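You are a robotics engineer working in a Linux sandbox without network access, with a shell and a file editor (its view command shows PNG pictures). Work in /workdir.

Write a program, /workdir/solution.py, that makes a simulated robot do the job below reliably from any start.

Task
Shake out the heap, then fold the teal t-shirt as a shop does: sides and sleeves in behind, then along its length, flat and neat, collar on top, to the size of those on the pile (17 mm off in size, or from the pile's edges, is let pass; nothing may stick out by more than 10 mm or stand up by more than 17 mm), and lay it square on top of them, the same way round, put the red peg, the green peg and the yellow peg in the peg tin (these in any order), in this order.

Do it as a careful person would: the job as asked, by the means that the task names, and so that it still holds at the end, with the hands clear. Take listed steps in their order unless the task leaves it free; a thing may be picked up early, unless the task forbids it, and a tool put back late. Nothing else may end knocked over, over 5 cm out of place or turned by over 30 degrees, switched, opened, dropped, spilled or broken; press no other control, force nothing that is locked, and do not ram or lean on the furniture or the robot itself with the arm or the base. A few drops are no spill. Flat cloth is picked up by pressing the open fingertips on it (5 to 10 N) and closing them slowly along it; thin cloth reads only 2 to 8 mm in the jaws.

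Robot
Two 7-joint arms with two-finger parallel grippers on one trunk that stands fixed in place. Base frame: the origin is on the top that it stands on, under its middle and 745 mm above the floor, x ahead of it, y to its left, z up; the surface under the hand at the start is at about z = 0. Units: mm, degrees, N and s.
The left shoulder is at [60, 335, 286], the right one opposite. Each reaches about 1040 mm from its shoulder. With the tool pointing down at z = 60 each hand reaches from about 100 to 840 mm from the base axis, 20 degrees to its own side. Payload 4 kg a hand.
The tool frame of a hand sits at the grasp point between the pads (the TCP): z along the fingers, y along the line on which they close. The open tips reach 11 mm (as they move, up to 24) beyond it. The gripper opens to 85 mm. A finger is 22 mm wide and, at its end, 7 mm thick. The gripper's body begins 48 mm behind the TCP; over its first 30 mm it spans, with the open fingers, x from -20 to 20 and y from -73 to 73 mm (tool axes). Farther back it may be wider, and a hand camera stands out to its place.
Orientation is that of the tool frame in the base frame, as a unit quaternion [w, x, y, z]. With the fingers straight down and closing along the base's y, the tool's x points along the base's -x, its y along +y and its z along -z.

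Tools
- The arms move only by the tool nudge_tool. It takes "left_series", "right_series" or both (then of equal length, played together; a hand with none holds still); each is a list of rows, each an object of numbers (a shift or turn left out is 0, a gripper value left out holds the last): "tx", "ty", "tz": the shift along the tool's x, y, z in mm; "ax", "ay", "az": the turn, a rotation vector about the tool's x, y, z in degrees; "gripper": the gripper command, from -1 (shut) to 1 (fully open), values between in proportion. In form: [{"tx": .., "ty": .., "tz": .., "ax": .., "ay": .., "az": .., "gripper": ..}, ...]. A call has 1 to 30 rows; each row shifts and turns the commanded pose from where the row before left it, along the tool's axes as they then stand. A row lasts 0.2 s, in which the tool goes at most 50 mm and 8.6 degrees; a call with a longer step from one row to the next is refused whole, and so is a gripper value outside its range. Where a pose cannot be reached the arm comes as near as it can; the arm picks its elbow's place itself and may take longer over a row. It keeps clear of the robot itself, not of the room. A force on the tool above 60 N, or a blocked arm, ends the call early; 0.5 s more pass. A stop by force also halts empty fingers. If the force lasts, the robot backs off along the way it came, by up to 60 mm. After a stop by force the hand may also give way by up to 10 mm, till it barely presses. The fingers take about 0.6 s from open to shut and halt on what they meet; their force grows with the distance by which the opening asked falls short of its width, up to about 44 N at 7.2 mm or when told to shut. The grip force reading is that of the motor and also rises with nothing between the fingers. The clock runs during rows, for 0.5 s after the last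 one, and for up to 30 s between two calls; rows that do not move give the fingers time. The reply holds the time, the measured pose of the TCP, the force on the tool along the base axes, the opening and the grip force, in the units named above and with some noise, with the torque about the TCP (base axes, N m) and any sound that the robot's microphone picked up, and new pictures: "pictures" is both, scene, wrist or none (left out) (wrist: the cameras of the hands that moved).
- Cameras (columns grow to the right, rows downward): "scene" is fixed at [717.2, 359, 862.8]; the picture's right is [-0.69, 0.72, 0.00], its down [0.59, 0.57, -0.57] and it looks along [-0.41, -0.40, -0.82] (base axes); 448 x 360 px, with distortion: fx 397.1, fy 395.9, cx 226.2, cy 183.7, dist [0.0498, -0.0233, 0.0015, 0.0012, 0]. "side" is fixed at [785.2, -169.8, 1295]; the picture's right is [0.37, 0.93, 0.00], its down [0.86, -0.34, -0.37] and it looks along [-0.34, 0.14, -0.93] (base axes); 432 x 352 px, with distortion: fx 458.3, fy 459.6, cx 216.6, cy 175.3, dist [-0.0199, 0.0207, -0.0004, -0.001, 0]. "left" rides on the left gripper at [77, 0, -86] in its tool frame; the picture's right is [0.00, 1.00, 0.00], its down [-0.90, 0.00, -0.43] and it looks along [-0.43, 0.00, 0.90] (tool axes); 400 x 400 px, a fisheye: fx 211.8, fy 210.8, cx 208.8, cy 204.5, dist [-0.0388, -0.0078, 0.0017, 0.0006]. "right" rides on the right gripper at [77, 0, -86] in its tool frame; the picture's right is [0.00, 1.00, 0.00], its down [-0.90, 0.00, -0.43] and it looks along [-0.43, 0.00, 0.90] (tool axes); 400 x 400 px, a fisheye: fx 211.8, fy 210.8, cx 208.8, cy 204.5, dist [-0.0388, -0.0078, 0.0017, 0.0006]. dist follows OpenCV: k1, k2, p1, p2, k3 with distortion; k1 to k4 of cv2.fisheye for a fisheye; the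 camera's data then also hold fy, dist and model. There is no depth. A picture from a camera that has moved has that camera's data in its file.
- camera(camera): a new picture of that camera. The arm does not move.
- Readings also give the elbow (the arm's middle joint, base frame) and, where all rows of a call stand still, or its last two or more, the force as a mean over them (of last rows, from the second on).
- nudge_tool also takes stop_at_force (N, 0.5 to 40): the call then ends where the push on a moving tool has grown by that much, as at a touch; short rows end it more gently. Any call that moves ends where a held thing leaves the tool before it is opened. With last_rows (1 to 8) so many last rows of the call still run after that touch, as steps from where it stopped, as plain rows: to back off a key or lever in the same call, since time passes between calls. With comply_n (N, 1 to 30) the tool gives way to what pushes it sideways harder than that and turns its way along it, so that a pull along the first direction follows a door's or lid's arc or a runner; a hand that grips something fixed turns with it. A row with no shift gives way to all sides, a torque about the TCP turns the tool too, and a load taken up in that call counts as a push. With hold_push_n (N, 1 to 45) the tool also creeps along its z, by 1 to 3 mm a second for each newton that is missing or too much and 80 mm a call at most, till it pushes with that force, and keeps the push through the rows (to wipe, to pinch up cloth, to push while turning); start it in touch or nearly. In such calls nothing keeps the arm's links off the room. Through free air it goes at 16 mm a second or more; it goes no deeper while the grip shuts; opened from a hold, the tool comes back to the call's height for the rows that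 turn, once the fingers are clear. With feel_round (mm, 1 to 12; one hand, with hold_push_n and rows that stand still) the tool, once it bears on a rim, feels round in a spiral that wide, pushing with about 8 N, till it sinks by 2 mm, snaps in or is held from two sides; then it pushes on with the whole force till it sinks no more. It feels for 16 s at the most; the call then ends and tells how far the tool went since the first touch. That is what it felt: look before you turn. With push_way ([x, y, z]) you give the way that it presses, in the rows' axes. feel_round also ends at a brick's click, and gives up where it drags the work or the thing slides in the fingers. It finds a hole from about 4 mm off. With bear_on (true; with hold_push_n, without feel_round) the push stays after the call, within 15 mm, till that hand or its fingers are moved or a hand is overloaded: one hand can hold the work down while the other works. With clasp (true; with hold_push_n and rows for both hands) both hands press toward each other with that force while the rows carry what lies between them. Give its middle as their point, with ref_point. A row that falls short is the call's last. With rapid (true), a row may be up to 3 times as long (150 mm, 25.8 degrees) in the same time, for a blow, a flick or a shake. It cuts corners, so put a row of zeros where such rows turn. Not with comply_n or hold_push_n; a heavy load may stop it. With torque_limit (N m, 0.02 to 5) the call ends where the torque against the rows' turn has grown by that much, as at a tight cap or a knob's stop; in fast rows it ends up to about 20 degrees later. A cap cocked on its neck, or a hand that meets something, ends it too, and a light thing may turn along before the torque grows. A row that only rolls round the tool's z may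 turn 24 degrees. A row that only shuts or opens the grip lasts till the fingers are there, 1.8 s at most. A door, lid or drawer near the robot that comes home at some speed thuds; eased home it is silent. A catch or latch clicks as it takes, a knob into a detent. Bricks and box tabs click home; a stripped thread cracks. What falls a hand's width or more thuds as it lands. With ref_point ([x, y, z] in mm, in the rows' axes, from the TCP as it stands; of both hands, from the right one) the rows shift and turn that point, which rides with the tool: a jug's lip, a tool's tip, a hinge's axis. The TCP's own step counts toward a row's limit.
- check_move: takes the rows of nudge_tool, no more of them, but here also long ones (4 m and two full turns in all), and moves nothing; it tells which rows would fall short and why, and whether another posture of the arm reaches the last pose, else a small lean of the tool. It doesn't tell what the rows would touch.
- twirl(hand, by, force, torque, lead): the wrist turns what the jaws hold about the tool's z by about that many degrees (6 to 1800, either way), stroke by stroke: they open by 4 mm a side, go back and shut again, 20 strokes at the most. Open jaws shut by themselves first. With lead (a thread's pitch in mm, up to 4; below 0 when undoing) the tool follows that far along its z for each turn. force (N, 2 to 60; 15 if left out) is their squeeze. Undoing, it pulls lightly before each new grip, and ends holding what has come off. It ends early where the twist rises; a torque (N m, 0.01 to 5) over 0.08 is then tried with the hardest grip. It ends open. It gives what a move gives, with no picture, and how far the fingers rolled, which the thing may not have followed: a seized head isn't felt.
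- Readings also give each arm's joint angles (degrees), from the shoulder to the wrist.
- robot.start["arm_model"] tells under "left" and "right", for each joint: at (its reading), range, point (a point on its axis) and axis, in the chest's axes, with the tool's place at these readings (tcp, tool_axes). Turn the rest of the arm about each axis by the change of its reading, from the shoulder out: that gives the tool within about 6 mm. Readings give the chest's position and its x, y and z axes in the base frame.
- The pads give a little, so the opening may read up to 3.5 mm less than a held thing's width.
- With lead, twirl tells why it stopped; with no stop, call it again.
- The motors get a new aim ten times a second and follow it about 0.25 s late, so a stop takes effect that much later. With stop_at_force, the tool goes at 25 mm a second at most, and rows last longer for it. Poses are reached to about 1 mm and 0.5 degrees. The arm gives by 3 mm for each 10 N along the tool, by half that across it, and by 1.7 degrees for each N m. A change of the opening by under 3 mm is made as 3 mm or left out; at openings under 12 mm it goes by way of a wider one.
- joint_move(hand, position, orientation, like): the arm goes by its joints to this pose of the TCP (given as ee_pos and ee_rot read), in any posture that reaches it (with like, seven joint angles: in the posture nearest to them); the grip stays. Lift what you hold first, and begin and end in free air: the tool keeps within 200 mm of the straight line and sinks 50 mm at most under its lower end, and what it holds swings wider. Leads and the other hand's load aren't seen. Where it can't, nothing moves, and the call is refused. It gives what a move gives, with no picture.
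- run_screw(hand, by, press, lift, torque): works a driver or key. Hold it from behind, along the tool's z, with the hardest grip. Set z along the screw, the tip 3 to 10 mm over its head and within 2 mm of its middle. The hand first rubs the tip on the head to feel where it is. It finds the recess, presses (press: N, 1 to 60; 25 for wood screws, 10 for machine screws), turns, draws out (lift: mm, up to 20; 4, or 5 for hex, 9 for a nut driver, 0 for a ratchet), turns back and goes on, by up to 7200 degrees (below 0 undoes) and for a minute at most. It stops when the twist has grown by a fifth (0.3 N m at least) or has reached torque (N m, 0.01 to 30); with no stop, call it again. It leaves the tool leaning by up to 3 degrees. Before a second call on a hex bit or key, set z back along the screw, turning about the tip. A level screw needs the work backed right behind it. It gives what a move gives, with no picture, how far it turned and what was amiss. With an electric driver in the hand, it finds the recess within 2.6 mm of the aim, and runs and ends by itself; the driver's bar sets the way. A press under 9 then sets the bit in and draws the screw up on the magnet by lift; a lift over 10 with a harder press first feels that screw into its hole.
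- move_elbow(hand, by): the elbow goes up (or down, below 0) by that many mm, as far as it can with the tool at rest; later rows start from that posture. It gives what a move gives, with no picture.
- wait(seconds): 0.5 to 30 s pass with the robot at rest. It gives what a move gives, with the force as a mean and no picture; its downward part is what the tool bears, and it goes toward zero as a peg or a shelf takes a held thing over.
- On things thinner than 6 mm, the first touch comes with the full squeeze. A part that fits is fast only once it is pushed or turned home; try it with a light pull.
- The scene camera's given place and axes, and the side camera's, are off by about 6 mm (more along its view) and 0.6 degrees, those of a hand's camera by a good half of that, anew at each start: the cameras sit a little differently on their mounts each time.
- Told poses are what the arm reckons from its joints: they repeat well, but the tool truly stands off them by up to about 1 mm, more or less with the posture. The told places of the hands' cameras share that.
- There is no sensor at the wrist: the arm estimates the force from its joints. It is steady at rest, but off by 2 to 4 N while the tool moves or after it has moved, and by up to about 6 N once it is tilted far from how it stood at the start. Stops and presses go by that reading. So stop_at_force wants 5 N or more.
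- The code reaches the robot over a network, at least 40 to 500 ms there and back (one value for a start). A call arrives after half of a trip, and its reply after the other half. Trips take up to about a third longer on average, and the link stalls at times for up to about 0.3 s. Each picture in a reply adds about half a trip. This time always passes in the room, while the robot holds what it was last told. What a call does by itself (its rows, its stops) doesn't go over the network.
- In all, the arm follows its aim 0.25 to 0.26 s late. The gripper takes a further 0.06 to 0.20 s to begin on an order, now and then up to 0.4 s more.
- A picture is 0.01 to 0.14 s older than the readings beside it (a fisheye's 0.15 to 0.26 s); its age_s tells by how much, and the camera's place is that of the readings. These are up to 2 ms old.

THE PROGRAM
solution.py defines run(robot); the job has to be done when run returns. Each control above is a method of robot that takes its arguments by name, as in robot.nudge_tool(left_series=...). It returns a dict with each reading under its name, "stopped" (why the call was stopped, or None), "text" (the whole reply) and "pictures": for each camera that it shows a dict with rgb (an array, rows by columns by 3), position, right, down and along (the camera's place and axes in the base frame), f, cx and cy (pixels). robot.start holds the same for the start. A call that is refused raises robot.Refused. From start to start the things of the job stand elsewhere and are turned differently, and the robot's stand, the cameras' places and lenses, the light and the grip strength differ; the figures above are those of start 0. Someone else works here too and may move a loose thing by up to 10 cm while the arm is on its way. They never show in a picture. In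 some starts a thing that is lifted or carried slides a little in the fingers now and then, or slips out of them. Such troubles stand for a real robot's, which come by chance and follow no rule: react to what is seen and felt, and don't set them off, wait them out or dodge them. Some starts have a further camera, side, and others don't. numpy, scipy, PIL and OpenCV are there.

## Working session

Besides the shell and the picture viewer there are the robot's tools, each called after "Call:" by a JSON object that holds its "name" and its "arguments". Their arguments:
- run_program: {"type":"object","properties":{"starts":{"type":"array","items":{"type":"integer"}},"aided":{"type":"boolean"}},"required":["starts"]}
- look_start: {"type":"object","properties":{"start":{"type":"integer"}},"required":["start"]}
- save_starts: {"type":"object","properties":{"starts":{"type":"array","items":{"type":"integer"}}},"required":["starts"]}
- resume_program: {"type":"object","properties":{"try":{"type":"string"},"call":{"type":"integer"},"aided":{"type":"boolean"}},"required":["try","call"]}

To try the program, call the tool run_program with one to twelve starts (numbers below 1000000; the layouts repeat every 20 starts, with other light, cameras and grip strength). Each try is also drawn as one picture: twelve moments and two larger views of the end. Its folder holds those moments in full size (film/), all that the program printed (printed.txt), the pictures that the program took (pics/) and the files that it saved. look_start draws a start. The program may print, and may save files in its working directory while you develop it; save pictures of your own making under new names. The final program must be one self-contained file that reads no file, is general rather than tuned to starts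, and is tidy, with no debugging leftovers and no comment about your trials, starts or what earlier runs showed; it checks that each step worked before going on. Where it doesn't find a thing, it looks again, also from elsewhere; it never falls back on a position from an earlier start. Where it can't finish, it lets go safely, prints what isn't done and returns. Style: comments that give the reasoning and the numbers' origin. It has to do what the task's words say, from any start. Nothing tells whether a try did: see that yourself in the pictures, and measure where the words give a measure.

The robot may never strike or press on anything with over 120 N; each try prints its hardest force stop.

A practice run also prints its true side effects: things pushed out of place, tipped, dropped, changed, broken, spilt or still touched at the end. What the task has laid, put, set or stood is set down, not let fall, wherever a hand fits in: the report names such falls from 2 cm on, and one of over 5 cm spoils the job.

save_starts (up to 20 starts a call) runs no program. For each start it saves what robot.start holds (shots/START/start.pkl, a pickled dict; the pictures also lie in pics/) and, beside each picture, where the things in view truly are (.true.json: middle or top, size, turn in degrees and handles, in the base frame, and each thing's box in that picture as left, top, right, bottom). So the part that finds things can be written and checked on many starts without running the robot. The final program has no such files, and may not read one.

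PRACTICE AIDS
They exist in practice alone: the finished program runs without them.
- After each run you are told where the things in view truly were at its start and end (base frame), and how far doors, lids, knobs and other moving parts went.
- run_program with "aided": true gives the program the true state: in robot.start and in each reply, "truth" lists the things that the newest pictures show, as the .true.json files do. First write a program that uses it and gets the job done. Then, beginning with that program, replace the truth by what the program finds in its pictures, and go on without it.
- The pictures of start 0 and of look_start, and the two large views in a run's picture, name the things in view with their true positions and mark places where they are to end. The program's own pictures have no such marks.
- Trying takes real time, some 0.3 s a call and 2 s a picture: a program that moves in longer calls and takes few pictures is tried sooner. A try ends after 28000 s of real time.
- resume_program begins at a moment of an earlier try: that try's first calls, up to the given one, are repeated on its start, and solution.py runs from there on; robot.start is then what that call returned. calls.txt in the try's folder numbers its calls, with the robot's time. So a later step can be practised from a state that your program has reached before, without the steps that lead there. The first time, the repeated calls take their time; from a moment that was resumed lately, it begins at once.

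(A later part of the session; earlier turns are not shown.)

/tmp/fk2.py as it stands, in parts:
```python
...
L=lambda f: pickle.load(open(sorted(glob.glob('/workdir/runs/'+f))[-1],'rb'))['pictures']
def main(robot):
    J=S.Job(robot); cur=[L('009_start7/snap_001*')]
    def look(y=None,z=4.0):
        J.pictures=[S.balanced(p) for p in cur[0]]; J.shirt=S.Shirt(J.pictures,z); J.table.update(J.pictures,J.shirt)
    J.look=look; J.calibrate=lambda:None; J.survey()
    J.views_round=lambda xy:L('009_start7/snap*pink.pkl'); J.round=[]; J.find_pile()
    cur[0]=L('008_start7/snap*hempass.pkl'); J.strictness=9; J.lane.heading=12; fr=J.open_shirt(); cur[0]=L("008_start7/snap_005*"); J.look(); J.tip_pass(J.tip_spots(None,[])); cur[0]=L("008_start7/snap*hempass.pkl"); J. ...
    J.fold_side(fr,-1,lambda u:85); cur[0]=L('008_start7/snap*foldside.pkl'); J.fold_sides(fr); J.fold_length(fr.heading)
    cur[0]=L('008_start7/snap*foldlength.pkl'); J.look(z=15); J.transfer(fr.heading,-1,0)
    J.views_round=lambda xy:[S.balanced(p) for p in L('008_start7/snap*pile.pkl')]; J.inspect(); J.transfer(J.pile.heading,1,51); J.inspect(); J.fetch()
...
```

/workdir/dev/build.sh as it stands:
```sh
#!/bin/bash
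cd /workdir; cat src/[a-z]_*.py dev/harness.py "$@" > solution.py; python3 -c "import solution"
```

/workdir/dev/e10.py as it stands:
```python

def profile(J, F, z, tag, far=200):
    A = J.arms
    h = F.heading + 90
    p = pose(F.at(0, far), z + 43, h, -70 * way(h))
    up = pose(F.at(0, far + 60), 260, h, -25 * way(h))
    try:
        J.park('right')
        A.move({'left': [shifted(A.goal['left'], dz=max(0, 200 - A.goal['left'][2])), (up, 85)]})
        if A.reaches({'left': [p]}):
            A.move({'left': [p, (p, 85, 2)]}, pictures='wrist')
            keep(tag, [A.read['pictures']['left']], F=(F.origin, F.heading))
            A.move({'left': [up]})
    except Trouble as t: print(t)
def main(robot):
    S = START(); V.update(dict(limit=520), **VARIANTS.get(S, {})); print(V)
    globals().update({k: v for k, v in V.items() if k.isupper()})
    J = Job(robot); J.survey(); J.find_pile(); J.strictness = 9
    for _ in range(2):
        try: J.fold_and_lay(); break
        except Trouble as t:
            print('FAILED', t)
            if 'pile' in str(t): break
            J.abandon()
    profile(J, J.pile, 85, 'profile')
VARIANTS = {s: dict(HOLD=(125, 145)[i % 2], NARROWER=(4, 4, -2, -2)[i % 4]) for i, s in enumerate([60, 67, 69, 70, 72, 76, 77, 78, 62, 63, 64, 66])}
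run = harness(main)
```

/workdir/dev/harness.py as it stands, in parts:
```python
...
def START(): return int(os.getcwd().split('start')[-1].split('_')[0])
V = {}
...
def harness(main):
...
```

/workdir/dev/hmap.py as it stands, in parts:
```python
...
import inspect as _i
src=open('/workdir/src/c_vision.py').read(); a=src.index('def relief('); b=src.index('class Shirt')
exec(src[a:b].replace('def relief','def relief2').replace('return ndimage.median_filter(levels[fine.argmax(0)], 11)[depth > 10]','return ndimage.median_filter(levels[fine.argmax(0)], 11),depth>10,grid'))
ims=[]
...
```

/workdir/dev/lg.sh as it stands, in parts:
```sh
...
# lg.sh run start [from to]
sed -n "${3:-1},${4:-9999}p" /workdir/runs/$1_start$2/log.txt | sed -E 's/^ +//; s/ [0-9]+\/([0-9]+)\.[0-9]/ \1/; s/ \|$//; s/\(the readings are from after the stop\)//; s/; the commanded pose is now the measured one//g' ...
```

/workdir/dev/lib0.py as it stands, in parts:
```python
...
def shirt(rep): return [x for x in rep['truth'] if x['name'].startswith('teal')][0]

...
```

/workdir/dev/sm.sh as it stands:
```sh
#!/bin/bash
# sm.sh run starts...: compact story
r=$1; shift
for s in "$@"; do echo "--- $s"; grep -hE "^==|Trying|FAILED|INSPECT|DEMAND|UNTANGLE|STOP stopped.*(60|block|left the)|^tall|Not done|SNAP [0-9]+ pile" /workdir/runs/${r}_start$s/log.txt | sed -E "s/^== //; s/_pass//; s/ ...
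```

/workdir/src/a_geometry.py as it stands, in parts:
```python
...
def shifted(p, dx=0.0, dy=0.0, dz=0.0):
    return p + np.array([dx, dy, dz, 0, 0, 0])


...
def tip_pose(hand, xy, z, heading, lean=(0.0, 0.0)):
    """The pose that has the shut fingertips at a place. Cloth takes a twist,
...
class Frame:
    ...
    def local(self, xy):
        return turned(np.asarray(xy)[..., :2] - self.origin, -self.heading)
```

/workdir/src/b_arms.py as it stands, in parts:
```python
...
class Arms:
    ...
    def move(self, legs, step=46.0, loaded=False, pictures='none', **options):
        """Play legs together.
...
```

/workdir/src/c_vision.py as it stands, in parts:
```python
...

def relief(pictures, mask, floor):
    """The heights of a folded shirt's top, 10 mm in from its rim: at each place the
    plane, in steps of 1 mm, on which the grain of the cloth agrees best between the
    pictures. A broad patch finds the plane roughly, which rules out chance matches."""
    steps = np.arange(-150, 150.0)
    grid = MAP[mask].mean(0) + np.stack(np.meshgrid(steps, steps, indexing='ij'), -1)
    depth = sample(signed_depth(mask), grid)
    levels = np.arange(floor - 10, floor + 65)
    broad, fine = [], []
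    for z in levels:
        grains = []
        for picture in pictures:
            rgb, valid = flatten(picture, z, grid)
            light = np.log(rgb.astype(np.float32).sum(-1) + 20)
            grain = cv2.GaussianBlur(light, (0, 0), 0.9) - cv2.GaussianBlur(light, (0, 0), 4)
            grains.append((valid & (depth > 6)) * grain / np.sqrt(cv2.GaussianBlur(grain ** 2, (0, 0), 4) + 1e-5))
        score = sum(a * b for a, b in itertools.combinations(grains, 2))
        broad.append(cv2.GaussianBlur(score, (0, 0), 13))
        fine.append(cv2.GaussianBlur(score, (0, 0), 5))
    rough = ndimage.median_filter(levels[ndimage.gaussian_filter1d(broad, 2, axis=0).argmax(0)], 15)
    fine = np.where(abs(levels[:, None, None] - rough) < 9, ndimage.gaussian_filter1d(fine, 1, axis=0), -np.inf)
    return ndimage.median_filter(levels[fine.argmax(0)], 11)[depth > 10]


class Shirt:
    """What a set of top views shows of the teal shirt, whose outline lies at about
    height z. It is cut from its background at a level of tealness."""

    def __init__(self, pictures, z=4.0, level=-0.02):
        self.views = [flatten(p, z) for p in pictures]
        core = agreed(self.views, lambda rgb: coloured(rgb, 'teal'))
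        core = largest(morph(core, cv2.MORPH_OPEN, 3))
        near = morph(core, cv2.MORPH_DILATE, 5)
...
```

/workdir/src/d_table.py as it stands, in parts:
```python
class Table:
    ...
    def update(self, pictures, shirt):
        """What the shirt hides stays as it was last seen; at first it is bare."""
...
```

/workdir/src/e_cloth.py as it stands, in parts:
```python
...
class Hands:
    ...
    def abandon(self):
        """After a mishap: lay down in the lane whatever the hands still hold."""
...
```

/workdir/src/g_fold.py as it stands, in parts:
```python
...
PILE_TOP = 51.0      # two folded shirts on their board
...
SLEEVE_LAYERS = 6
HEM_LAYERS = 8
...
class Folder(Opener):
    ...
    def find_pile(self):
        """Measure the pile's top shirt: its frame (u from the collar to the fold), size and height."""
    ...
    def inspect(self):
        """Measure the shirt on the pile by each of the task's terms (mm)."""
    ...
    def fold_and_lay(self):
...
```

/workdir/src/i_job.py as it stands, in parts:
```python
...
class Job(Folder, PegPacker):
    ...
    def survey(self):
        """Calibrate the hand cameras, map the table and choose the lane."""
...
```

```bash
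cd /workdir; python3 - <<'E'
s=open('dev/e10.py').read()
a=s.index('def main(robot)')
src=open('/workdir/src/c_vision.py').read(); i=src.index('def relief('); j=src.index('class Shirt')
r2=src[i:j].replace('def relief','def relief2').replace('return ndimage.median_filter(levels[fine.argmax(0)], 11)[depth > 10]','return ndimage.median_filter(levels[fine.argmax(0)], 11),depth>10,grid')
open('dev/e11.py','w').write(s[:a]+r2+'''
def pat(J):
    H, m, g = relief2(J.round, J.shirt.mask, J.top)
    H = ndimage.gaussian_filter(H.astype(float), 4) * m
    A = J.arms
    for _ in range(3):
        xy = g.reshape(-1, 2)[H.argmax()]; print('PAT', J.pile.local(xy), H.max() - J.top + 51)
        H[np.linalg.norm(g - xy, axis=-1) < 28] = 0
        p = tip_pose('right', xy, PILE_TOP + 45, J.pile.heading)
        A.move({'right': [(p, 20), (p, 20, 2)]})
        A.move({'right': [shifted(p, dz=-38)]}, step=5, stop_at_force=12)
        A.move({'right': [p]})
def main(robot):
    S = START(); V.update(dict(limit=520), **VARIANTS.get(S, {})); print(V)
    globals().update({k: v for k, v in V.items() if k.isupper()})
    J = Job(robot); J.survey(); J.find_pile(); J.strictness = 9
    for _ in range(2):
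        try: J.fold_and_lay(); break
        except Trouble as t:
            print('FAILED', t)
            if 'pile' in str(t): break
            J.abandon()
    if V.get('pat'): pat(J); J.inspect()
    profile(J, J.pile, 85, 'profile')
VARIANTS = {s: dict(SLEEVE_LAYERS=(6, 7.5)[i % 2], HEM_LAYERS=(7, 7, 9, 9)[i % 4], pat=i % 3 == 0) for i, s in enumerate([80, 81, 85, 86, 87, 88, 91, 93, 94, 97, 98, 99])}
run = harness(main)
''')
E
dev/build.sh dev/e11.py && python3 /tmp/fk2.py 2>&1 | tail -3; tail -3 /tmp/fk/x_start7/log.txt | cut -c1-200
```

```text
real 12 
   #77 12/165.5 abandon n1 L[400,440,320] w85.0 f[0,0,0] j[-70,92,148] e662 R[282,-39,504] w3.5 f[0,0,0] j[-12,84,136] e693 |
   #78 12/171.0 abandon n25 L[400,440,420] w85.0 f[0,0,0] j[-70,92,148] e662 R[290,214,37] w3.5 f[0,0,0] j[-12,84,136] e693 |
   #79 12/172.5 release n5 L[400,440,420] w85.0 f[0,0,0] j[-70,92,148] e662 R[290,214,127] w34.0 f[0,0,0] j[-12,84,136] e693 |
```

Call:
{"name": "run_program", "arguments": {"starts": [80,81,85,86,87,88,91,93,94,97,98,99], "aided": true}}

```text
start 80: the program ran to its end; ended at 522 s after 169 calls; force stops 0; side effects: none; picture: runs/013_start80/film.png
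truly, at the start (base frame, mm): teal t-shirt middle [410.0, 243.0, 35.0], its own corners (two of the hem, then the upper outer ends) [[417.0, 287.0, 1.0], [437.0, 237.0, 2.0], [420.0, 127.0, 1.0], [352.0, 282.0, 1.0]], the middle of its top edge [409.0, 213.0, 56.0], 18% lying open; red peg middle [557.0, -136.0, 16.0], turned 173.0 degrees; peg tin top [576.0, -224.0, 13.0], turned -176.0 degrees; green peg middle [584.0, -85.0, 16.0], turned 5.0 degrees; yellow peg middle [585.0, -21.0, 16.0], turned 154.0 degrees; peg tin middle [576.0, -224.0, 27.0], turned -176.0 degrees; peg board middle [570.0, -139.0, 5.0], turned 94.0 degrees; folded pink t-shirt middle [295.0, -103.0, 40.0], turned 72.0 degrees; folded yellow t-shirt middle [289.0, -94.0, 19.0], turned 70.0 degrees; linen board middle [290.0, -98.0, 5.0], turned 71.0 degrees
truly, at the end (base frame, mm): teal t-shirt middle [300.0, -112.0, 65.0], its own corners (two of the hem, then the upper outer ends) [[218.0, -120.0, 52.0], [236.0, -54.0, 58.0], [319.0, -117.0, 62.0], [262.0, -64.0, 71.0]], the middle of its top edge [189.0, -52.0, 56.0], 29% lying open; red peg middle [557.0, -136.0, 16.0], turned 173.0 degrees; peg tin top [576.0, -224.0, 13.0], turned -176.0 degrees; green peg middle [584.0, -85.0, 16.0], turned 5.0 degrees; yellow peg middle [585.0, -21.0, 16.0], turned 154.0 degrees; folded pink t-shirt middle [294.0, -109.0, 40.0], turned 68.0 degrees; folded yellow t-shirt middle [289.0, -95.0, 19.0], turned 69.0 degrees; linen board middle [290.0, -98.0, 5.0], turned 71.0 degrees; peg tin middle [576.0, -224.0, 27.0], turned -176.0 degrees; peg board middle [570.0, -139.0, 5.0], turned 94.0 degrees; washing tray middle [238.0, 571.0, 30.0], turned 165.0 degrees
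real 3641 .py", line 1697, in g
    if s.clock > V.get('limit', 9999): raise SystemError('sim time limit')
                                       ^^^^^^^^^^^^^^^^^^^^^^^^^^^^^^^^^^^
SystemError: sim time limit

start 81: the program ran to its end; ended at 251 s after 91 calls; force stops 0; side effects: none; picture: runs/013_start81/film.png
truly, at the start (base frame, mm): teal t-shirt middle [463.0, -11.0, 32.0], its own corners (two of the hem, then the upper outer ends) [[384.0, -15.0, 1.0], [456.0, -6.0, 1.0], [512.0, -109.0, 1.0], [408.0, 66.0, 1.0]], the middle of its top edge [547.0, -33.0, 5.0], 21% lying open; red peg middle [609.0, -391.0, 16.0], turned -169.0 degrees; peg tin top [616.0, -482.0, 13.0], turned -173.0 degrees; green peg middle [599.0, -338.0, 16.0], turned -176.0 degrees; yellow peg middle [622.0, -251.0, 16.0], turned -85.0 degrees; peg tin middle [616.0, -482.0, 27.0], turned -173.0 degrees; peg board middle [606.0, -397.0, 5.0], turned 97.0 degrees; folded pink t-shirt middle [351.0, -299.0, 40.0], turned 83.0 degrees; folded yellow t-shirt middle [342.0, -283.0, 19.0], turned 80.0 degrees; linen board middle [345.0, -294.0, 5.0], turned 82.0 degrees
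truly, at the end (base frame, mm): teal t-shirt middle [362.0, -308.0, 64.0], its own corners (two of the hem, then the upper outer ends) [[262.0, -348.0, 55.0], [289.0, -276.0, 67.0], [331.0, -332.0, 70.0], [321.0, -274.0, 72.0]], the middle of its top edge [248.0, -308.0, 52.0], 27% lying open; red peg middle [609.0, -391.0, 16.0], turned -169.0 degrees; peg tin top [616.0, -482.0, 13.0], turned -173.0 degrees; green peg middle [599.0, -338.0, 16.0], turned -176.0 degrees; yellow peg middle [622.0, -251.0, 16.0], turned -85.0 degrees; folded pink t-shirt middle [351.0, -299.0, 40.0], turned 83.0 degrees; folded yellow t-shirt middle [342.0, -283.0, 19.0], turned 80.0 degrees; linen board middle [345.0, -294.0, 5.0], turned 82.0 degrees; peg tin middle [616.0, -482.0, 27.0], turned -173.0 degrees; peg board middle [606.0, -397.0, 5.0], turned 97.0 degrees
real 2081

start 85: the program ran to its end; ended at 258 s after 86 calls; force stops 0; side effects: none; picture: runs/013_start85/film.png
truly, at the start (base frame, mm): teal t-shirt middle [460.0, -33.0, 35.0], its own corners (two of the hem, then the upper outer ends) [[453.0, -77.0, 1.0], [433.0, -27.0, 2.0], [451.0, 82.0, 1.0], [518.0, -73.0, 1.0]], the middle of its top edge [461.0, -4.0, 56.0], 18% lying open; red peg middle [624.0, -390.0, 16.0], turned 179.0 degrees; peg tin top [613.0, -480.0, 13.0], turned 175.0 degrees; green peg middle [625.0, -336.0, 16.0], turned 172.0 degrees; yellow peg middle [625.0, -282.0, 16.0], turned -5.0 degrees; folded pink t-shirt middle [358.0, -421.0, 40.0], turned 107.0 degrees; folded yellow t-shirt middle [345.0, -421.0, 19.0], turned 104.0 degrees; linen board middle [350.0, -419.0, 5.0], turned 106.0 degrees; peg tin middle [613.0, -480.0, 27.0], turned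 175.0 degrees; peg board middle [620.0, -396.0, 5.0], turned 85.0 degrees
truly, at the end (base frame, mm): teal t-shirt middle [378.0, -413.0, 65.0], its own corners (two of the hem, then the upper outer ends) [[297.0, -478.0, 55.0], [260.0, -404.0, 60.0], [382.0, -476.0, 67.0], [382.0, -415.0, 60.0]], the middle of its top edge [273.0, -445.0, 54.0], 26% lying open; red peg middle [624.0, -390.0, 16.0], turned 179.0 degrees; peg tin top [613.0, -480.0, 13.0], turned 175.0 degrees; green peg middle [625.0, -336.0, 16.0], turned 172.0 degrees; yellow peg middle [625.0, -282.0, 16.0], turned -5.0 degrees; folded pink t-shirt middle [358.0, -421.0, 40.0], turned 107.0 degrees; folded yellow t-shirt middle [345.0, -421.0, 19.0], turned 104.0 degrees; linen board middle [350.0, -419.0, 5.0], turned 106.0 degrees; peg tin middle [613.0, -480.0, 27.0], turned 175.0 degrees; peg board middle [620.0, -396.0, 5.0], turned 85.0 degrees
real 2099

start 86: the program ran to its end; ended at 496 s after 182 calls; force stops 1, the hardest at 60 N; side effects: none; picture: runs/013_start86/film.png
truly, at the start (base frame, mm): teal t-shirt middle [460.0, -7.0, 35.0], its own corners (two of the hem, then the upper outer ends) [[467.0, 37.0, 1.0], [487.0, -13.0, 2.0], [469.0, -123.0, 1.0], [402.0, 32.0, 1.0]], the middle of its top edge [459.0, -37.0, 56.0], 18% lying open; red peg middle [612.0, -413.0, 16.0], turned -178.0 degrees; peg tin top [605.0, -504.0, 13.0], turned 178.0 degrees; green peg middle [610.0, -359.0, 16.0], turned 175.0 degrees; yellow peg middle [639.0, -301.0, 16.0], turned 134.0 degrees; folded pink t-shirt middle [359.0, -281.0, 40.0], turned 95.0 degrees; peg tin middle [605.0, -504.0, 27.0], turned 178.0 degrees; folded yellow t-shirt middle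 [346.0, -276.0, 19.0], turned 92.0 degrees; peg board middle [608.0, -419.0, 5.0], turned 88.0 degrees; linen board middle [352.0, -278.0, 5.0], turned 94.0 degrees
truly, at the end (base frame, mm): teal t-shirt middle [366.0, -282.0, 64.0], its own corners (two of the hem, then the upper outer ends) [[293.0, -324.0, 57.0], [269.0, -250.0, 52.0], [355.0, -329.0, 60.0], [363.0, -268.0, 60.0]], the middle of its top edge [241.0, -291.0, 49.0], 26% lying open; red peg middle [612.0, -413.0, 16.0], turned -178.0 degrees; peg tin top [605.0, -504.0, 13.0], turned 178.0 degrees; green peg middle [610.0, -359.0, 16.0], turned 175.0 degrees; yellow peg middle [639.0, -301.0, 16.0], turned 134.0 degrees; folded pink t-shirt middle [359.0, -281.0, 40.0], turned 95.0 degrees; folded yellow t-shirt middle [346.0, -276.0, 19.0], turned 92.0 degrees; linen board middle [352.0, -278.0, 5.0], turned 94.0 degrees; peg tin middle [605.0, -504.0, 27.0], turned 178.0 degrees; peg board middle [608.0, -419.0, 5.0], turned 88.0 degrees; washing tray middle [271.0, 347.0, 30.0], turned -179.0 degrees
real 3629

start 87: the program ran to its end; ended at 363 s after 120 calls; force stops 0; side effects: none; picture: runs/013_start87/film.png
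truly, at the start (base frame, mm): teal t-shirt middle [460.0, 193.0, 35.0], its own corners (two of the hem, then the upper outer ends) [[467.0, 237.0, 1.0], [487.0, 187.0, 2.0], [470.0, 77.0, 1.0], [402.0, 232.0, 1.0]], the middle of its top edge [459.0, 163.0, 56.0], 18% lying open; red peg middle [663.0, -147.0, 7.0], turned -93.0 degrees; peg tin top [588.0, -266.0, 13.0], turned -175.0 degrees; green peg middle [576.0, -122.0, 16.0], turned -178.0 degrees; yellow peg middle [593.0, -4.0, 7.0], turned 7.0 degrees; folded pink t-shirt middle [342.0, -104.0, 40.0], turned 94.0 degrees; folded yellow t-shirt middle [329.0, -99.0, 19.0], turned 91.0 degrees; linen board middle [335.0, -101.0, 5.0], turned 93.0 degrees; peg board middle [581.0, -182.0, 5.0], turned 95.0 degrees; peg tin middle [588.0, -266.0, 27.0], turned -175.0 degrees; washing tray middle [271.0, 548.0, 30.0], turned -179.0 degrees
truly, at the end (base frame, mm): teal t-shirt middle [361.0, -105.0, 65.0], its own corners (two of the hem, then the upper outer ends) [[259.0, -190.0, 52.0], [267.0, -71.0, 60.0], [371.0, -126.0, 55.0], [346.0, -72.0, 74.0]], the middle of its top edge [244.0, -114.0, 52.0], 27% lying open; red peg middle [663.0, -147.0, 7.0], turned -93.0 degrees; peg tin top [588.0, -266.0, 13.0], turned -175.0 degrees; green peg middle [576.0, -122.0, 16.0], turned -178.0 degrees; yellow peg middle [593.0, -4.0, 7.0], turned 7.0 degrees; folded pink t-shirt middle [342.0, -104.0, 40.0], turned 94.0 degrees; folded yellow t-shirt middle [329.0, -99.0, 19.0], turned 91.0 degrees; linen board middle [335.0, -101.0, 5.0], turned 93.0 degrees; peg tin middle [588.0, -266.0, 27.0], turned -175.0 degrees; peg board middle [581.0, -182.0, 5.0], turned 95.0 degrees
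real 2853

start 88: the program ran to its end; ended at 431 s after 154 calls; force stops 0; side effects: none; picture: runs/013_start88/film.png
truly, at the start (base frame, mm): teal t-shirt middle [413.0, -61.0, 32.0], its own corners (two of the hem, then the upper outer ends) [[334.0, -65.0, 1.0], [406.0, -56.0, 1.0], [462.0, -159.0, 1.0], [358.0, 16.0, 1.0]], the middle of its top edge [497.0, -83.0, 5.0], 21% lying open; red peg middle [552.0, -447.0, 16.0], turned -176.0 degrees; peg tin top [547.0, -538.0, 13.0], turned 180.0 degrees; green peg middle [548.0, -393.0, 16.0], turned 177.0 degrees; yellow peg middle [525.0, -317.0, 16.0], turned -53.0 degrees; folded pink t-shirt middle [328.0, -352.0, 40.0], turned 89.0 degrees; folded yellow t-shirt middle [318.0, -342.0, 19.0], turned 86.0 degrees; peg tin middle [547.0, -538.0, 27.0], turned 180.0 degrees; linen board middle [321.0, -349.0, 5.0], turned 87.0 degrees; peg board middle [547.0, -453.0, 5.0], turned 90.0 degrees
truly, at the end (base frame, mm): teal t-shirt middle [346.0, -359.0, 65.0], its own corners (two of the hem, then the upper outer ends) [[233.0, -404.0, 55.0], [255.0, -313.0, 54.0], [352.0, -367.0, 55.0], [324.0, -384.0, 71.0]], the middle of its top edge [238.0, -355.0, 54.0], 25% lying open; red peg middle [552.0, -447.0, 16.0], turned -176.0 degrees; peg tin top [547.0, -538.0, 13.0], turned 180.0 degrees; green peg middle [548.0, -393.0, 16.0], turned 177.0 degrees; yellow peg middle [525.0, -317.0, 16.0], turned -53.0 degrees; folded pink t-shirt middle [328.0, -352.0, 40.0], turned 89.0 degrees; folded yellow t-shirt middle [318.0, -342.0, 19.0], turned 86.0 degrees; linen board middle [321.0, -349.0, 5.0], turned 87.0 degrees; peg board middle [547.0, -453.0, 5.0], turned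 90.0 degrees; peg tin middle [547.0, -538.0, 27.0], turned 180.0 degrees; washing tray middle [285.0, 259.0, 30.0], turned 176.0 degrees
truly, parts that move: pink box left side turns from 90 (shut) to 0 (open) degrees: 0 at the start, 0 to 0 on the way, 0 at the end; pink box left front ear turns from 90 (shut) to 0 (open) degrees: -0 at the start, -0 to -0 on the way, -0 at the end
real 3151

start 91: the program ran to its end; ended at 367 s after 130 calls; force stops 0; side effects: none; picture: runs/013_start91/film.png
truly, at the start (base frame, mm): teal t-shirt middle [463.0, -11.0, 32.0], its own corners (two of the hem, then the upper outer ends) [[384.0, -16.0, 1.0], [456.0, -7.0, 1.0], [512.0, -109.0, 1.0], [408.0, 66.0, 1.0]], the middle of its top edge [547.0, -33.0, 5.0], 21% lying open; red peg middle [613.0, -385.0, 16.0], turned -174.0 degrees; peg tin top [613.0, -476.0, 13.0], turned -178.0 degrees; green peg middle [660.0, -336.0, 16.0], turned -14.0 degrees; yellow peg middle [631.0, -235.0, 7.0], turned -178.0 degrees; folded pink t-shirt middle [334.0, -352.0, 40.0], turned 119.0 degrees; folded yellow t-shirt middle [322.0, -347.0, 19.0], turned 116.0 degrees; linen board middle [326.0, -352.0, 5.0], turned 117.0 degrees; peg board middle [609.0, -391.0, 5.0], turned 92.0 degrees; peg tin middle [613.0, -476.0, 27.0], turned -178.0 degrees; washing tray middle [286.0, 327.0, 30.0], turned -170.0 degrees
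truly, at the end (base frame, mm): teal t-shirt middle [341.0, -354.0, 64.0], its own corners (two of the hem, then the upper outer ends) [[307.0, -416.0, 55.0], [265.0, -325.0, 56.0], [340.0, -395.0, 64.0], [281.0, -417.0, 60.0]], the middle of its top edge [223.0, -404.0, 34.0], 31% lying open; red peg middle [613.0, -385.0, 16.0], turned -174.0 degrees; peg tin top [613.0, -476.0, 13.0], turned -178.0 degrees; green peg middle [660.0, -336.0, 16.0], turned -14.0 degrees; yellow peg middle [631.0, -235.0, 7.0], turned -178.0 degrees; folded pink t-shirt middle [334.0, -352.0, 40.0], turned 119.0 degrees; folded yellow t-shirt middle [322.0, -347.0, 19.0], turned 116.0 degrees; linen board middle [326.0, -352.0, 5.0], turned 117.0 degrees; peg tin middle [613.0, -476.0, 27.0], turned -178.0 degrees; peg board middle [609.0, -391.0, 5.0], turned 92.0 degrees
real 2689

start 93: the program ran to its end; ended at 308 s after 111 calls; force stops 0; side effects: none; picture: runs/013_start93/film.png
truly, at the start (base frame, mm): teal t-shirt middle [460.0, -7.0, 35.0], its own corners (two of the hem, then the upper outer ends) [[467.0, 37.0, 1.0], [487.0, -13.0, 2.0], [469.0, -123.0, 1.0], [402.0, 32.0, 1.0]], the middle of its top edge [459.0, -37.0, 56.0], 18% lying open; red peg middle [701.0, -330.0, 7.0], turned -88.0 degrees; peg tin top [612.0, -452.0, 13.0], turned -177.0 degrees; green peg middle [557.0, -310.0, 16.0], turned -164.0 degrees; yellow peg middle [643.0, -236.0, 16.0], turned 168.0 degrees; peg tin middle [612.0, -452.0, 27.0], turned -177.0 degrees; peg board middle [608.0, -367.0, 5.0], turned 93.0 degrees; folded pink t-shirt middle [356.0, -364.0, 40.0], turned 100.0 degrees; folded yellow t-shirt middle [343.0, -364.0, 19.0], turned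 98.0 degrees; linen board middle [349.0, -362.0, 5.0], turned 99.0 degrees
truly, at the end (base frame, mm): teal t-shirt middle [367.0, -365.0, 64.0], its own corners (two of the hem, then the upper outer ends) [[293.0, -425.0, 57.0], [271.0, -344.0, 52.0], [356.0, -434.0, 60.0], [364.0, -349.0, 75.0]], the middle of its top edge [245.0, -374.0, 52.0], 28% lying open; red peg middle [701.0, -330.0, 7.0], turned -88.0 degrees; peg tin top [612.0, -452.0, 13.0], turned -177.0 degrees; green peg middle [557.0, -310.0, 16.0], turned -164.0 degrees; yellow peg middle [643.0, -236.0, 16.0], turned 168.0 degrees; folded pink t-shirt middle [356.0, -364.0, 40.0], turned 100.0 degrees; folded yellow t-shirt middle [343.0, -364.0, 19.0], turned 98.0 degrees; linen board middle [349.0, -362.0, 5.0], turned 99.0 degrees; peg tin middle [612.0, -452.0, 27.0], turned -177.0 degrees; peg board middle [608.0, -367.0, 5.0], turned 93.0 degrees
truly, parts that move: pink box inner wall turns from 90 (shut) to 0 (open) degrees: 0 at the start, 0 to 0 on the way, 0 at the end
real 2512

start 94: the program ran to its end; ended at 287 s after 101 calls; force stops 0; side effects: none; picture: runs/013_start94/film.png
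truly, at the start (base frame, mm): teal t-shirt middle [457.0, -29.0, 32.0], its own corners (two of the hem, then the upper outer ends) [[536.0, -25.0, 1.0], [464.0, -34.0, 1.0], [408.0, 69.0, 1.0], [512.0, -106.0, 1.0]], the middle of its top edge [373.0, -7.0, 5.0], 21% lying open; red peg middle [557.0, -355.0, 16.0], turned 135.0 degrees; peg tin top [603.0, -470.0, 13.0], turned -179.0 degrees; green peg middle [665.0, -287.0, 16.0], turned -92.0 degrees; yellow peg middle [596.0, -271.0, 16.0], turned 1.0 degrees
truly, at the end (base frame, mm): teal t-shirt middle [374.0, -381.0, 63.0], its own corners (two of the hem, then the upper outer ends) [[289.0, -413.0, 52.0], [289.0, -323.0, 55.0], [361.0, -418.0, 67.0], [358.0, -387.0, 71.0]], the middle of its top edge [252.0, -373.0, 52.0], 28% lying open; red peg middle [557.0, -355.0, 16.0], turned 135.0 degrees; peg tin top [603.0, -470.0, 13.0], turned -179.0 degrees; green peg middle [665.0, -287.0, 16.0], turned -92.0 degrees; yellow peg middle [596.0, -271.0, 16.0], turned 1.0 degrees; folded pink t-shirt middle [360.0, -378.0, 40.0], turned 87.0 degrees; folded yellow t-shirt middle [350.0, -367.0, 19.0], turned 85.0 degrees; linen board middle [353.0, -374.0, 5.0], turned 86.0 degrees; peg tin middle [603.0, -470.0, 27.0], turned -179.0 degrees; peg board middle [601.0, -385.0, 5.0], turned 91.0 degrees
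real 2283

start 97: the program ran to its end; ended at 521 s after 195 calls; force stops 0; side effects: child tee is still touched; picture: runs/013_start97/film.png
truly, at the start (base frame, mm): teal t-shirt middle [460.0, 43.0, 35.0], its own corners (two of the hem, then the upper outer ends) [[467.0, 87.0, 1.0], [487.0, 37.0, 2.0], [469.0, -73.0, 1.0], [402.0, 83.0, 1.0]], the middle of its top edge [459.0, 13.0, 56.0], 18% lying open; red peg middle [584.0, -343.0, 16.0], turned 3.0 degrees; peg tin top [606.0, -416.0, 13.0], turned -179.0 degrees; green peg middle [651.0, -262.0, 16.0], turned -153.0 degrees; yellow peg middle [597.0, -217.0, 16.0], turned 1.0 degrees; folded pink t-shirt middle [373.0, -245.0, 40.0], turned 89.0 degrees; folded yellow t-shirt middle [363.0, -236.0, 19.0], turned 87.0 degrees; linen board middle [366.0, -242.0, 5.0], turned 88.0 degrees; peg board middle [604.0, -331.0, 5.0], turned 91.0 degrees; peg tin middle [606.0, -416.0, 27.0], turned -179.0 degrees
truly, at the end (base frame, mm): teal t-shirt middle [443.0, 76.0, 261.0], its own corners (two of the hem, then the upper outer ends) [[440.0, 230.0, 484.0], [438.0, -80.0, 472.0], [422.0, -88.0, 128.0], [436.0, 230.0, 125.0]], the middle of its top edge [426.0, 82.0, 58.0], 11% lying open; red peg middle [584.0, -343.0, 16.0], turned 3.0 degrees; peg tin top [606.0, -416.0, 13.0], turned -179.0 degrees; green peg middle [651.0, -262.0, 16.0], turned -153.0 degrees; yellow peg middle [597.0, -218.0, 16.0], turned 1.0 degrees
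real 3783 .py", line 1697, in g
    if s.clock > V.get('limit', 9999): raise SystemError('sim time limit')
                                       ^^^^^^^^^^^^^^^^^^^^^^^^^^^^^^^^^^^
SystemError: sim time limit

start 98: the program ran to its end; ended at 321 s after 105 calls; force stops 0; side effects: none; picture: runs/013_start98/film.png
truly, at the start (base frame, mm): teal t-shirt middle [407.0, -79.0, 32.0], its own corners (two of the hem, then the upper outer ends) [[486.0, -75.0, 1.0], [414.0, -84.0, 1.0], [358.0, 19.0, 1.0], [462.0, -156.0, 1.0]], the middle of its top edge [323.0, -57.0, 5.0], 21% lying open; red peg middle [622.0, -398.0, 16.0], turned 3.0 degrees; peg tin top [507.0, -486.0, 13.0], turned 91.0 degrees; green peg middle [557.0, -360.0, 16.0], turned 177.0 degrees; yellow peg middle [604.0, -307.0, 16.0], turned 17.0 degrees; peg tin middle [507.0, -486.0, 27.0], turned 91.0 degrees; peg board middle [557.0, -420.0, 5.0], turned 90.0 degrees; folded pink t-shirt middle [298.0, -416.0, 40.0], turned 98.0 degrees; folded yellow t-shirt middle [285.0, -416.0, 19.0], turned 96.0 degrees; linen board middle [291.0, -414.0, 5.0], turned 97.0 degrees
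truly, at the end (base frame, mm): teal t-shirt middle [310.0, -418.0, 64.0], its own corners (two of the hem, then the upper outer ends) [[227.0, -490.0, 54.0], [220.0, -392.0, 55.0], [306.0, -447.0, 72.0], [273.0, -430.0, 66.0]], the middle of its top edge [195.0, -437.0, 52.0], 27% lying open; red peg middle [622.0, -398.0, 16.0], turned 3.0 degrees; peg tin top [507.0, -486.0, 13.0], turned 91.0 degrees; green peg middle [557.0, -360.0, 16.0], turned 177.0 degrees; yellow peg middle [604.0, -307.0, 16.0], turned 17.0 degrees; folded pink t-shirt middle [299.0, -416.0, 40.0], turned 98.0 degrees; folded yellow t-shirt middle [285.0, -416.0, 19.0], turned 96.0 degrees; peg tin middle [507.0, -486.0, 27.0], turned 91.0 degrees; linen board middle [291.0, -414.0, 5.0], turned 97.0 degrees; peg board middle [557.0, -420.0, 5.0], turned 90.0 degrees
real 2445

start 99: the program ran to its end; ended at 358 s after 118 calls; force stops 0; side effects: none; picture: runs/013_start99/film.png
truly, at the start (base frame, mm): teal t-shirt middle [460.0, 43.0, 35.0], its own corners (two of the hem, then the upper outer ends) [[467.0, 87.0, 1.0], [487.0, 37.0, 2.0], [469.0, -73.0, 1.0], [402.0, 82.0, 1.0]], the middle of its top edge [459.0, 13.0, 56.0], 18% lying open; red peg middle [618.0, -295.0, 16.0], turned -177.0 degrees; peg tin top [612.0, -386.0, 13.0], turned 179.0 degrees; green peg middle [664.0, -243.0, 16.0], turned 27.0 degrees; yellow peg middle [612.0, -187.0, 16.0], turned -1.0 degrees; peg tin middle [612.0, -386.0, 27.0], turned 179.0 degrees; folded pink t-shirt middle [347.0, -292.0, 40.0], turned 109.0 degrees; peg board middle [614.0, -301.0, 5.0], turned 89.0 degrees; folded yellow t-shirt middle [334.0, -291.0, 19.0], turned 106.0 degrees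; linen board middle [340.0, -291.0, 5.0], turned 108.0 degrees
truly, at the end (base frame, mm): teal t-shirt middle [355.0, -292.0, 65.0], its own corners (two of the hem, then the upper outer ends) [[274.0, -364.0, 58.0], [259.0, -288.0, 57.0], [359.0, -327.0, 60.0], [329.0, -308.0, 61.0]], the middle of its top edge [250.0, -336.0, 52.0], 26% lying open; red peg middle [618.0, -295.0, 16.0], turned -177.0 degrees; peg tin top [612.0, -386.0, 13.0], turned 179.0 degrees; green peg middle [664.0, -243.0, 16.0], turned 27.0 degrees; yellow peg middle [612.0, -187.0, 16.0], turned -1.0 degrees; folded pink t-shirt middle [347.0, -292.0, 40.0], turned 109.0 degrees; folded yellow t-shirt middle [334.0, -291.0, 19.0], turned 106.0 degrees; linen board middle [340.0, -291.0, 5.0], turned 108.0 degrees; peg tin middle [612.0, -386.0, 27.0], turned 179.0 degrees; peg board middle [614.0, -301.0, 5.0], turned 89.0 degrees
truly, parts that move: pink box left front ear turns from 90 (shut) to 0 (open) degrees: -0 at the start, -0 to -0 on the way, -0 at the end; pink box inner wall turns from 90 (shut) to 0 (open) degrees: 0 at the start, 0 to 0 on the way, 0 at the end
real 2802
```

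```bash
cd /workdir; dev/sm.sh 013 80 81 85 86 87 88 91 93 94 97 98 99 | sed -E 's/; the commanded pose is now the measured one//g; s/stopped in row [0-9]+ //g; s/the held thing left the tool/LEFT/g'; python3 dev/hmap.py '/workdir/runs/013*/snap*_pile.pkl'; grep -h PAT runs/013*/log.txt
```

```text
--- 80
tip;#26 tip (left hand): LEFT; ;! a move (left hand): LEFT;abandon;tip;hem;hem;! the right hand got too little cloth;abandon;hem;lay_across;hem;! the left hand got too little cloth;abandon;tip;tip;hem;lay_across;hem;shoulder;shoulder;fold_side;fold_side;DEMAND {size: 3.9};fold_length;DEMAND {size: 23.6};transfer;INSPECT {size: 9.5, edges: 11.5, sticks out: 6.1, stands up: 20.0};top90;
--- 81
tip;hem;lay_across;hem;fold_side;fold_side;DEMAND {size: 0.9};fold_length;DEMAND {size: 20.6};transfer;INSPECT {size: 6.2, edges: 17.7, sticks out: 4.9, stands up: 14.0};top86;
--- 85
tip;#19 hoist (right hand): LEFT;;! a move (right hand): LEFT;abandon;tip;hem;fold_side;fold_side;DEMAND {size: 5.3};fold_length;DEMAND {size: 15.9};transfer;INSPECT {size: 8.2, edges: 13.5, sticks out: 1.1, stands up: 16.0};top90;
--- 86
tip;#18 pinch (left hand): LEFT; ;! the left hand got too little cloth;abandon;tip;hem;hem;lay_across;hem;shoulder;fold_side;fold_side;#78 pinch (right hand): the force on the tool passed;FAILED a move (right hand): the force on the tool passed its limit at 60 N (the readings are from after the stop);abandon;tip;tip;hem;shoulder;shoulder;fold_side;fold_side;DEMAND {size: 7.8};fold_length;DEMAND {size: 16.2};transfer;INSPECT {size: 7.2, edges: 13.0, sticks out: 3.6, stands up: 19.0};top88;INSPECT {size: 8.0, edges: 11.2, sticks out: 4.4, stands up: 12.0};top83;
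--- 87
tip;#19 hoist (left hand): LEFT; ;! a move (left hand): LEFT;abandon;tip;hem;lay_across;hem;shoulder;hem;shoulder;fold_side;fold_side;DEMAND {size: 2.8};fold_length;DEMAND {size: 17.9};transfer;INSPECT {size: 6.7, edges: 18.5, sticks out: 9.4, stands up: 16.0};top87;
--- 88
tip;hem;lay_across;hem;fold_side;fold_side;FAILED a move fell short;abandon;UNTANGLE;tip;tip;hem;shoulder;shoulder;fold_side;fold_side;DEMAND {size: 5.0};fold_length;DEMAND {size: 14.0};transfer;INSPECT {size: 8.5, edges: 20.0, sticks out: 5.0, stands up: 24.0};top89;
--- 91
tip;hem;! the right hand got too little cloth;abandon;hem;! the right hand got too little cloth;abandon;hem;lay_across;hem;shoulder;shoulder;fold_side;fold_side;DEMAND {size: 7.3};fold_length;DEMAND {size: 13.6};transfer;INSPECT {size: 10.3, edges: 13.1, sticks out: 2.3, stands up: 20.0};top89;INSPECT {size: 9.3, edges: 11.4, sticks out: 2.8, stands up: 12.0};top83;
--- 93
tip;#18 pinch (left hand): LEFT; ;! the left hand got too little cloth;abandon;tip;hem;lay_across;hem;shoulder;shoulder;fold_side;fold_side;DEMAND {size: 6.3};fold_length;DEMAND {size: 21.4};transfer;INSPECT {size: 3.9, edges: 10.6, sticks out: 3.9, stands up: 15.0};top85;
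--- 94
tip;hem;shoulder;shoulder;fold_side;fold_side;DEMAND {size: -0.6};fold_length;DEMAND {size: 13.9};transfer;INSPECT {size: 3.4, edges: 10.0, sticks out: 1.3, stands up: 14.0};top83;
--- 97
tip;#19 hoist (left hand): LEFT;;! a move (left hand): LEFT;abandon;tip;tip;hem;shoulder;shoulder;fold_side;fold_side;FAILED a move fell short;abandon;UNTANGLE;hem;lay_across;hem;tip;tip;tip;tip;tip;tip;tip;hem;lay_across;
--- 98
tip;hem;shoulder;hem;shoulder;fold_side;fold_side;DEMAND {size: 2.4};fold_length;DEMAND {size: 16.9};transfer;INSPECT {size: 3.3, edges: 11.4, sticks out: 4.9, stands up: 16.0};top86;
--- 99
tip;#23 lay_away (left hand): LEFT;;! a move (left hand): LEFT;abandon;tip;hem;! the right hand got too little cloth;abandon;hem;lay_across;hem;shoulder;shoulder;fold_side;fold_side;DEMAND {size: 4.9};fold_length;DEMAND {size: 19.0};transfer;INSPECT {size: 5.1, edges: 18.7, sticks out: 6.2, stands up: 14.0};top87;
013 80 top90 max92 med79 size 236x195 turn -1.9 u -124..110 v -98..97 true u -101..107 v -95..91 None
013 81 top86 max86 med76 size 221x192 turn 5.5 u -116..111 v -111..85 true u -110..114 v -113..82 None
013 85 top90 max88 med80 size 222x177 turn 0.6 u -100..122 v -84..92 true u -104..118 v -77..89 None
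013 86 top88 max91 med80 size 222x179 turn 1.7 u -113..109 v -90..91 true u -118..106 v -85..88 None
013 86 top83 max84 med78 size 224x178 turn 1.6 u -114..109 v -88..91 true u -120..105 v -84..88 None
013 87 top87 max88 med79 size 232x193 turn 7.3 u -106..118 v -105..92 true u -108..112 v -99..91 None
013 88 top89 max96 med80 size 225x177 turn 2.8 u -103..118 v -99..80 true u -91..111 v -96..77 None
013 91 top89 max92 med79 size 229x197 turn 0.4 u -115..112 v -101..94 true u -133..106 v -96..82 None
013 91 top83 max84 med77 size 228x196 turn 0.2 u -115..112 v -101..94 true u -133..104 v -96..83 None
013 93 top85 max87 med78 size 226x182 turn 0.9 u -112..113 v -92..91 true u -108..109 v -82..89 None
013 94 top83 max86 med77 size 230x189 turn 3.6 u -113..117 v -101..92 true u -121..109 v -85..95 None
013 98 top86 max88 med77 size 222x186 turn 2.1 u -111..111 v -100..86 true u -103..106 v -96..79 None
013 99 top87 max86 med78 size 220x184 turn 6.2 u -114..108 v -103..86 true u -117..110 v -97..88 None
PAT [-43.  -58.9] 92.70553195664752
PAT [-4.3  7.8] 91.50957897295304
PAT [-32.7 -44.6] 89.99316134970259
PAT [-30.5  -2.6] 89.17866903084537
PAT [-4.9  1.8] 92.26136332059683
PAT [-20.4 -31.9] 89.77873483181983
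PAT [-12.5  29. ] 88.45713315815762
```

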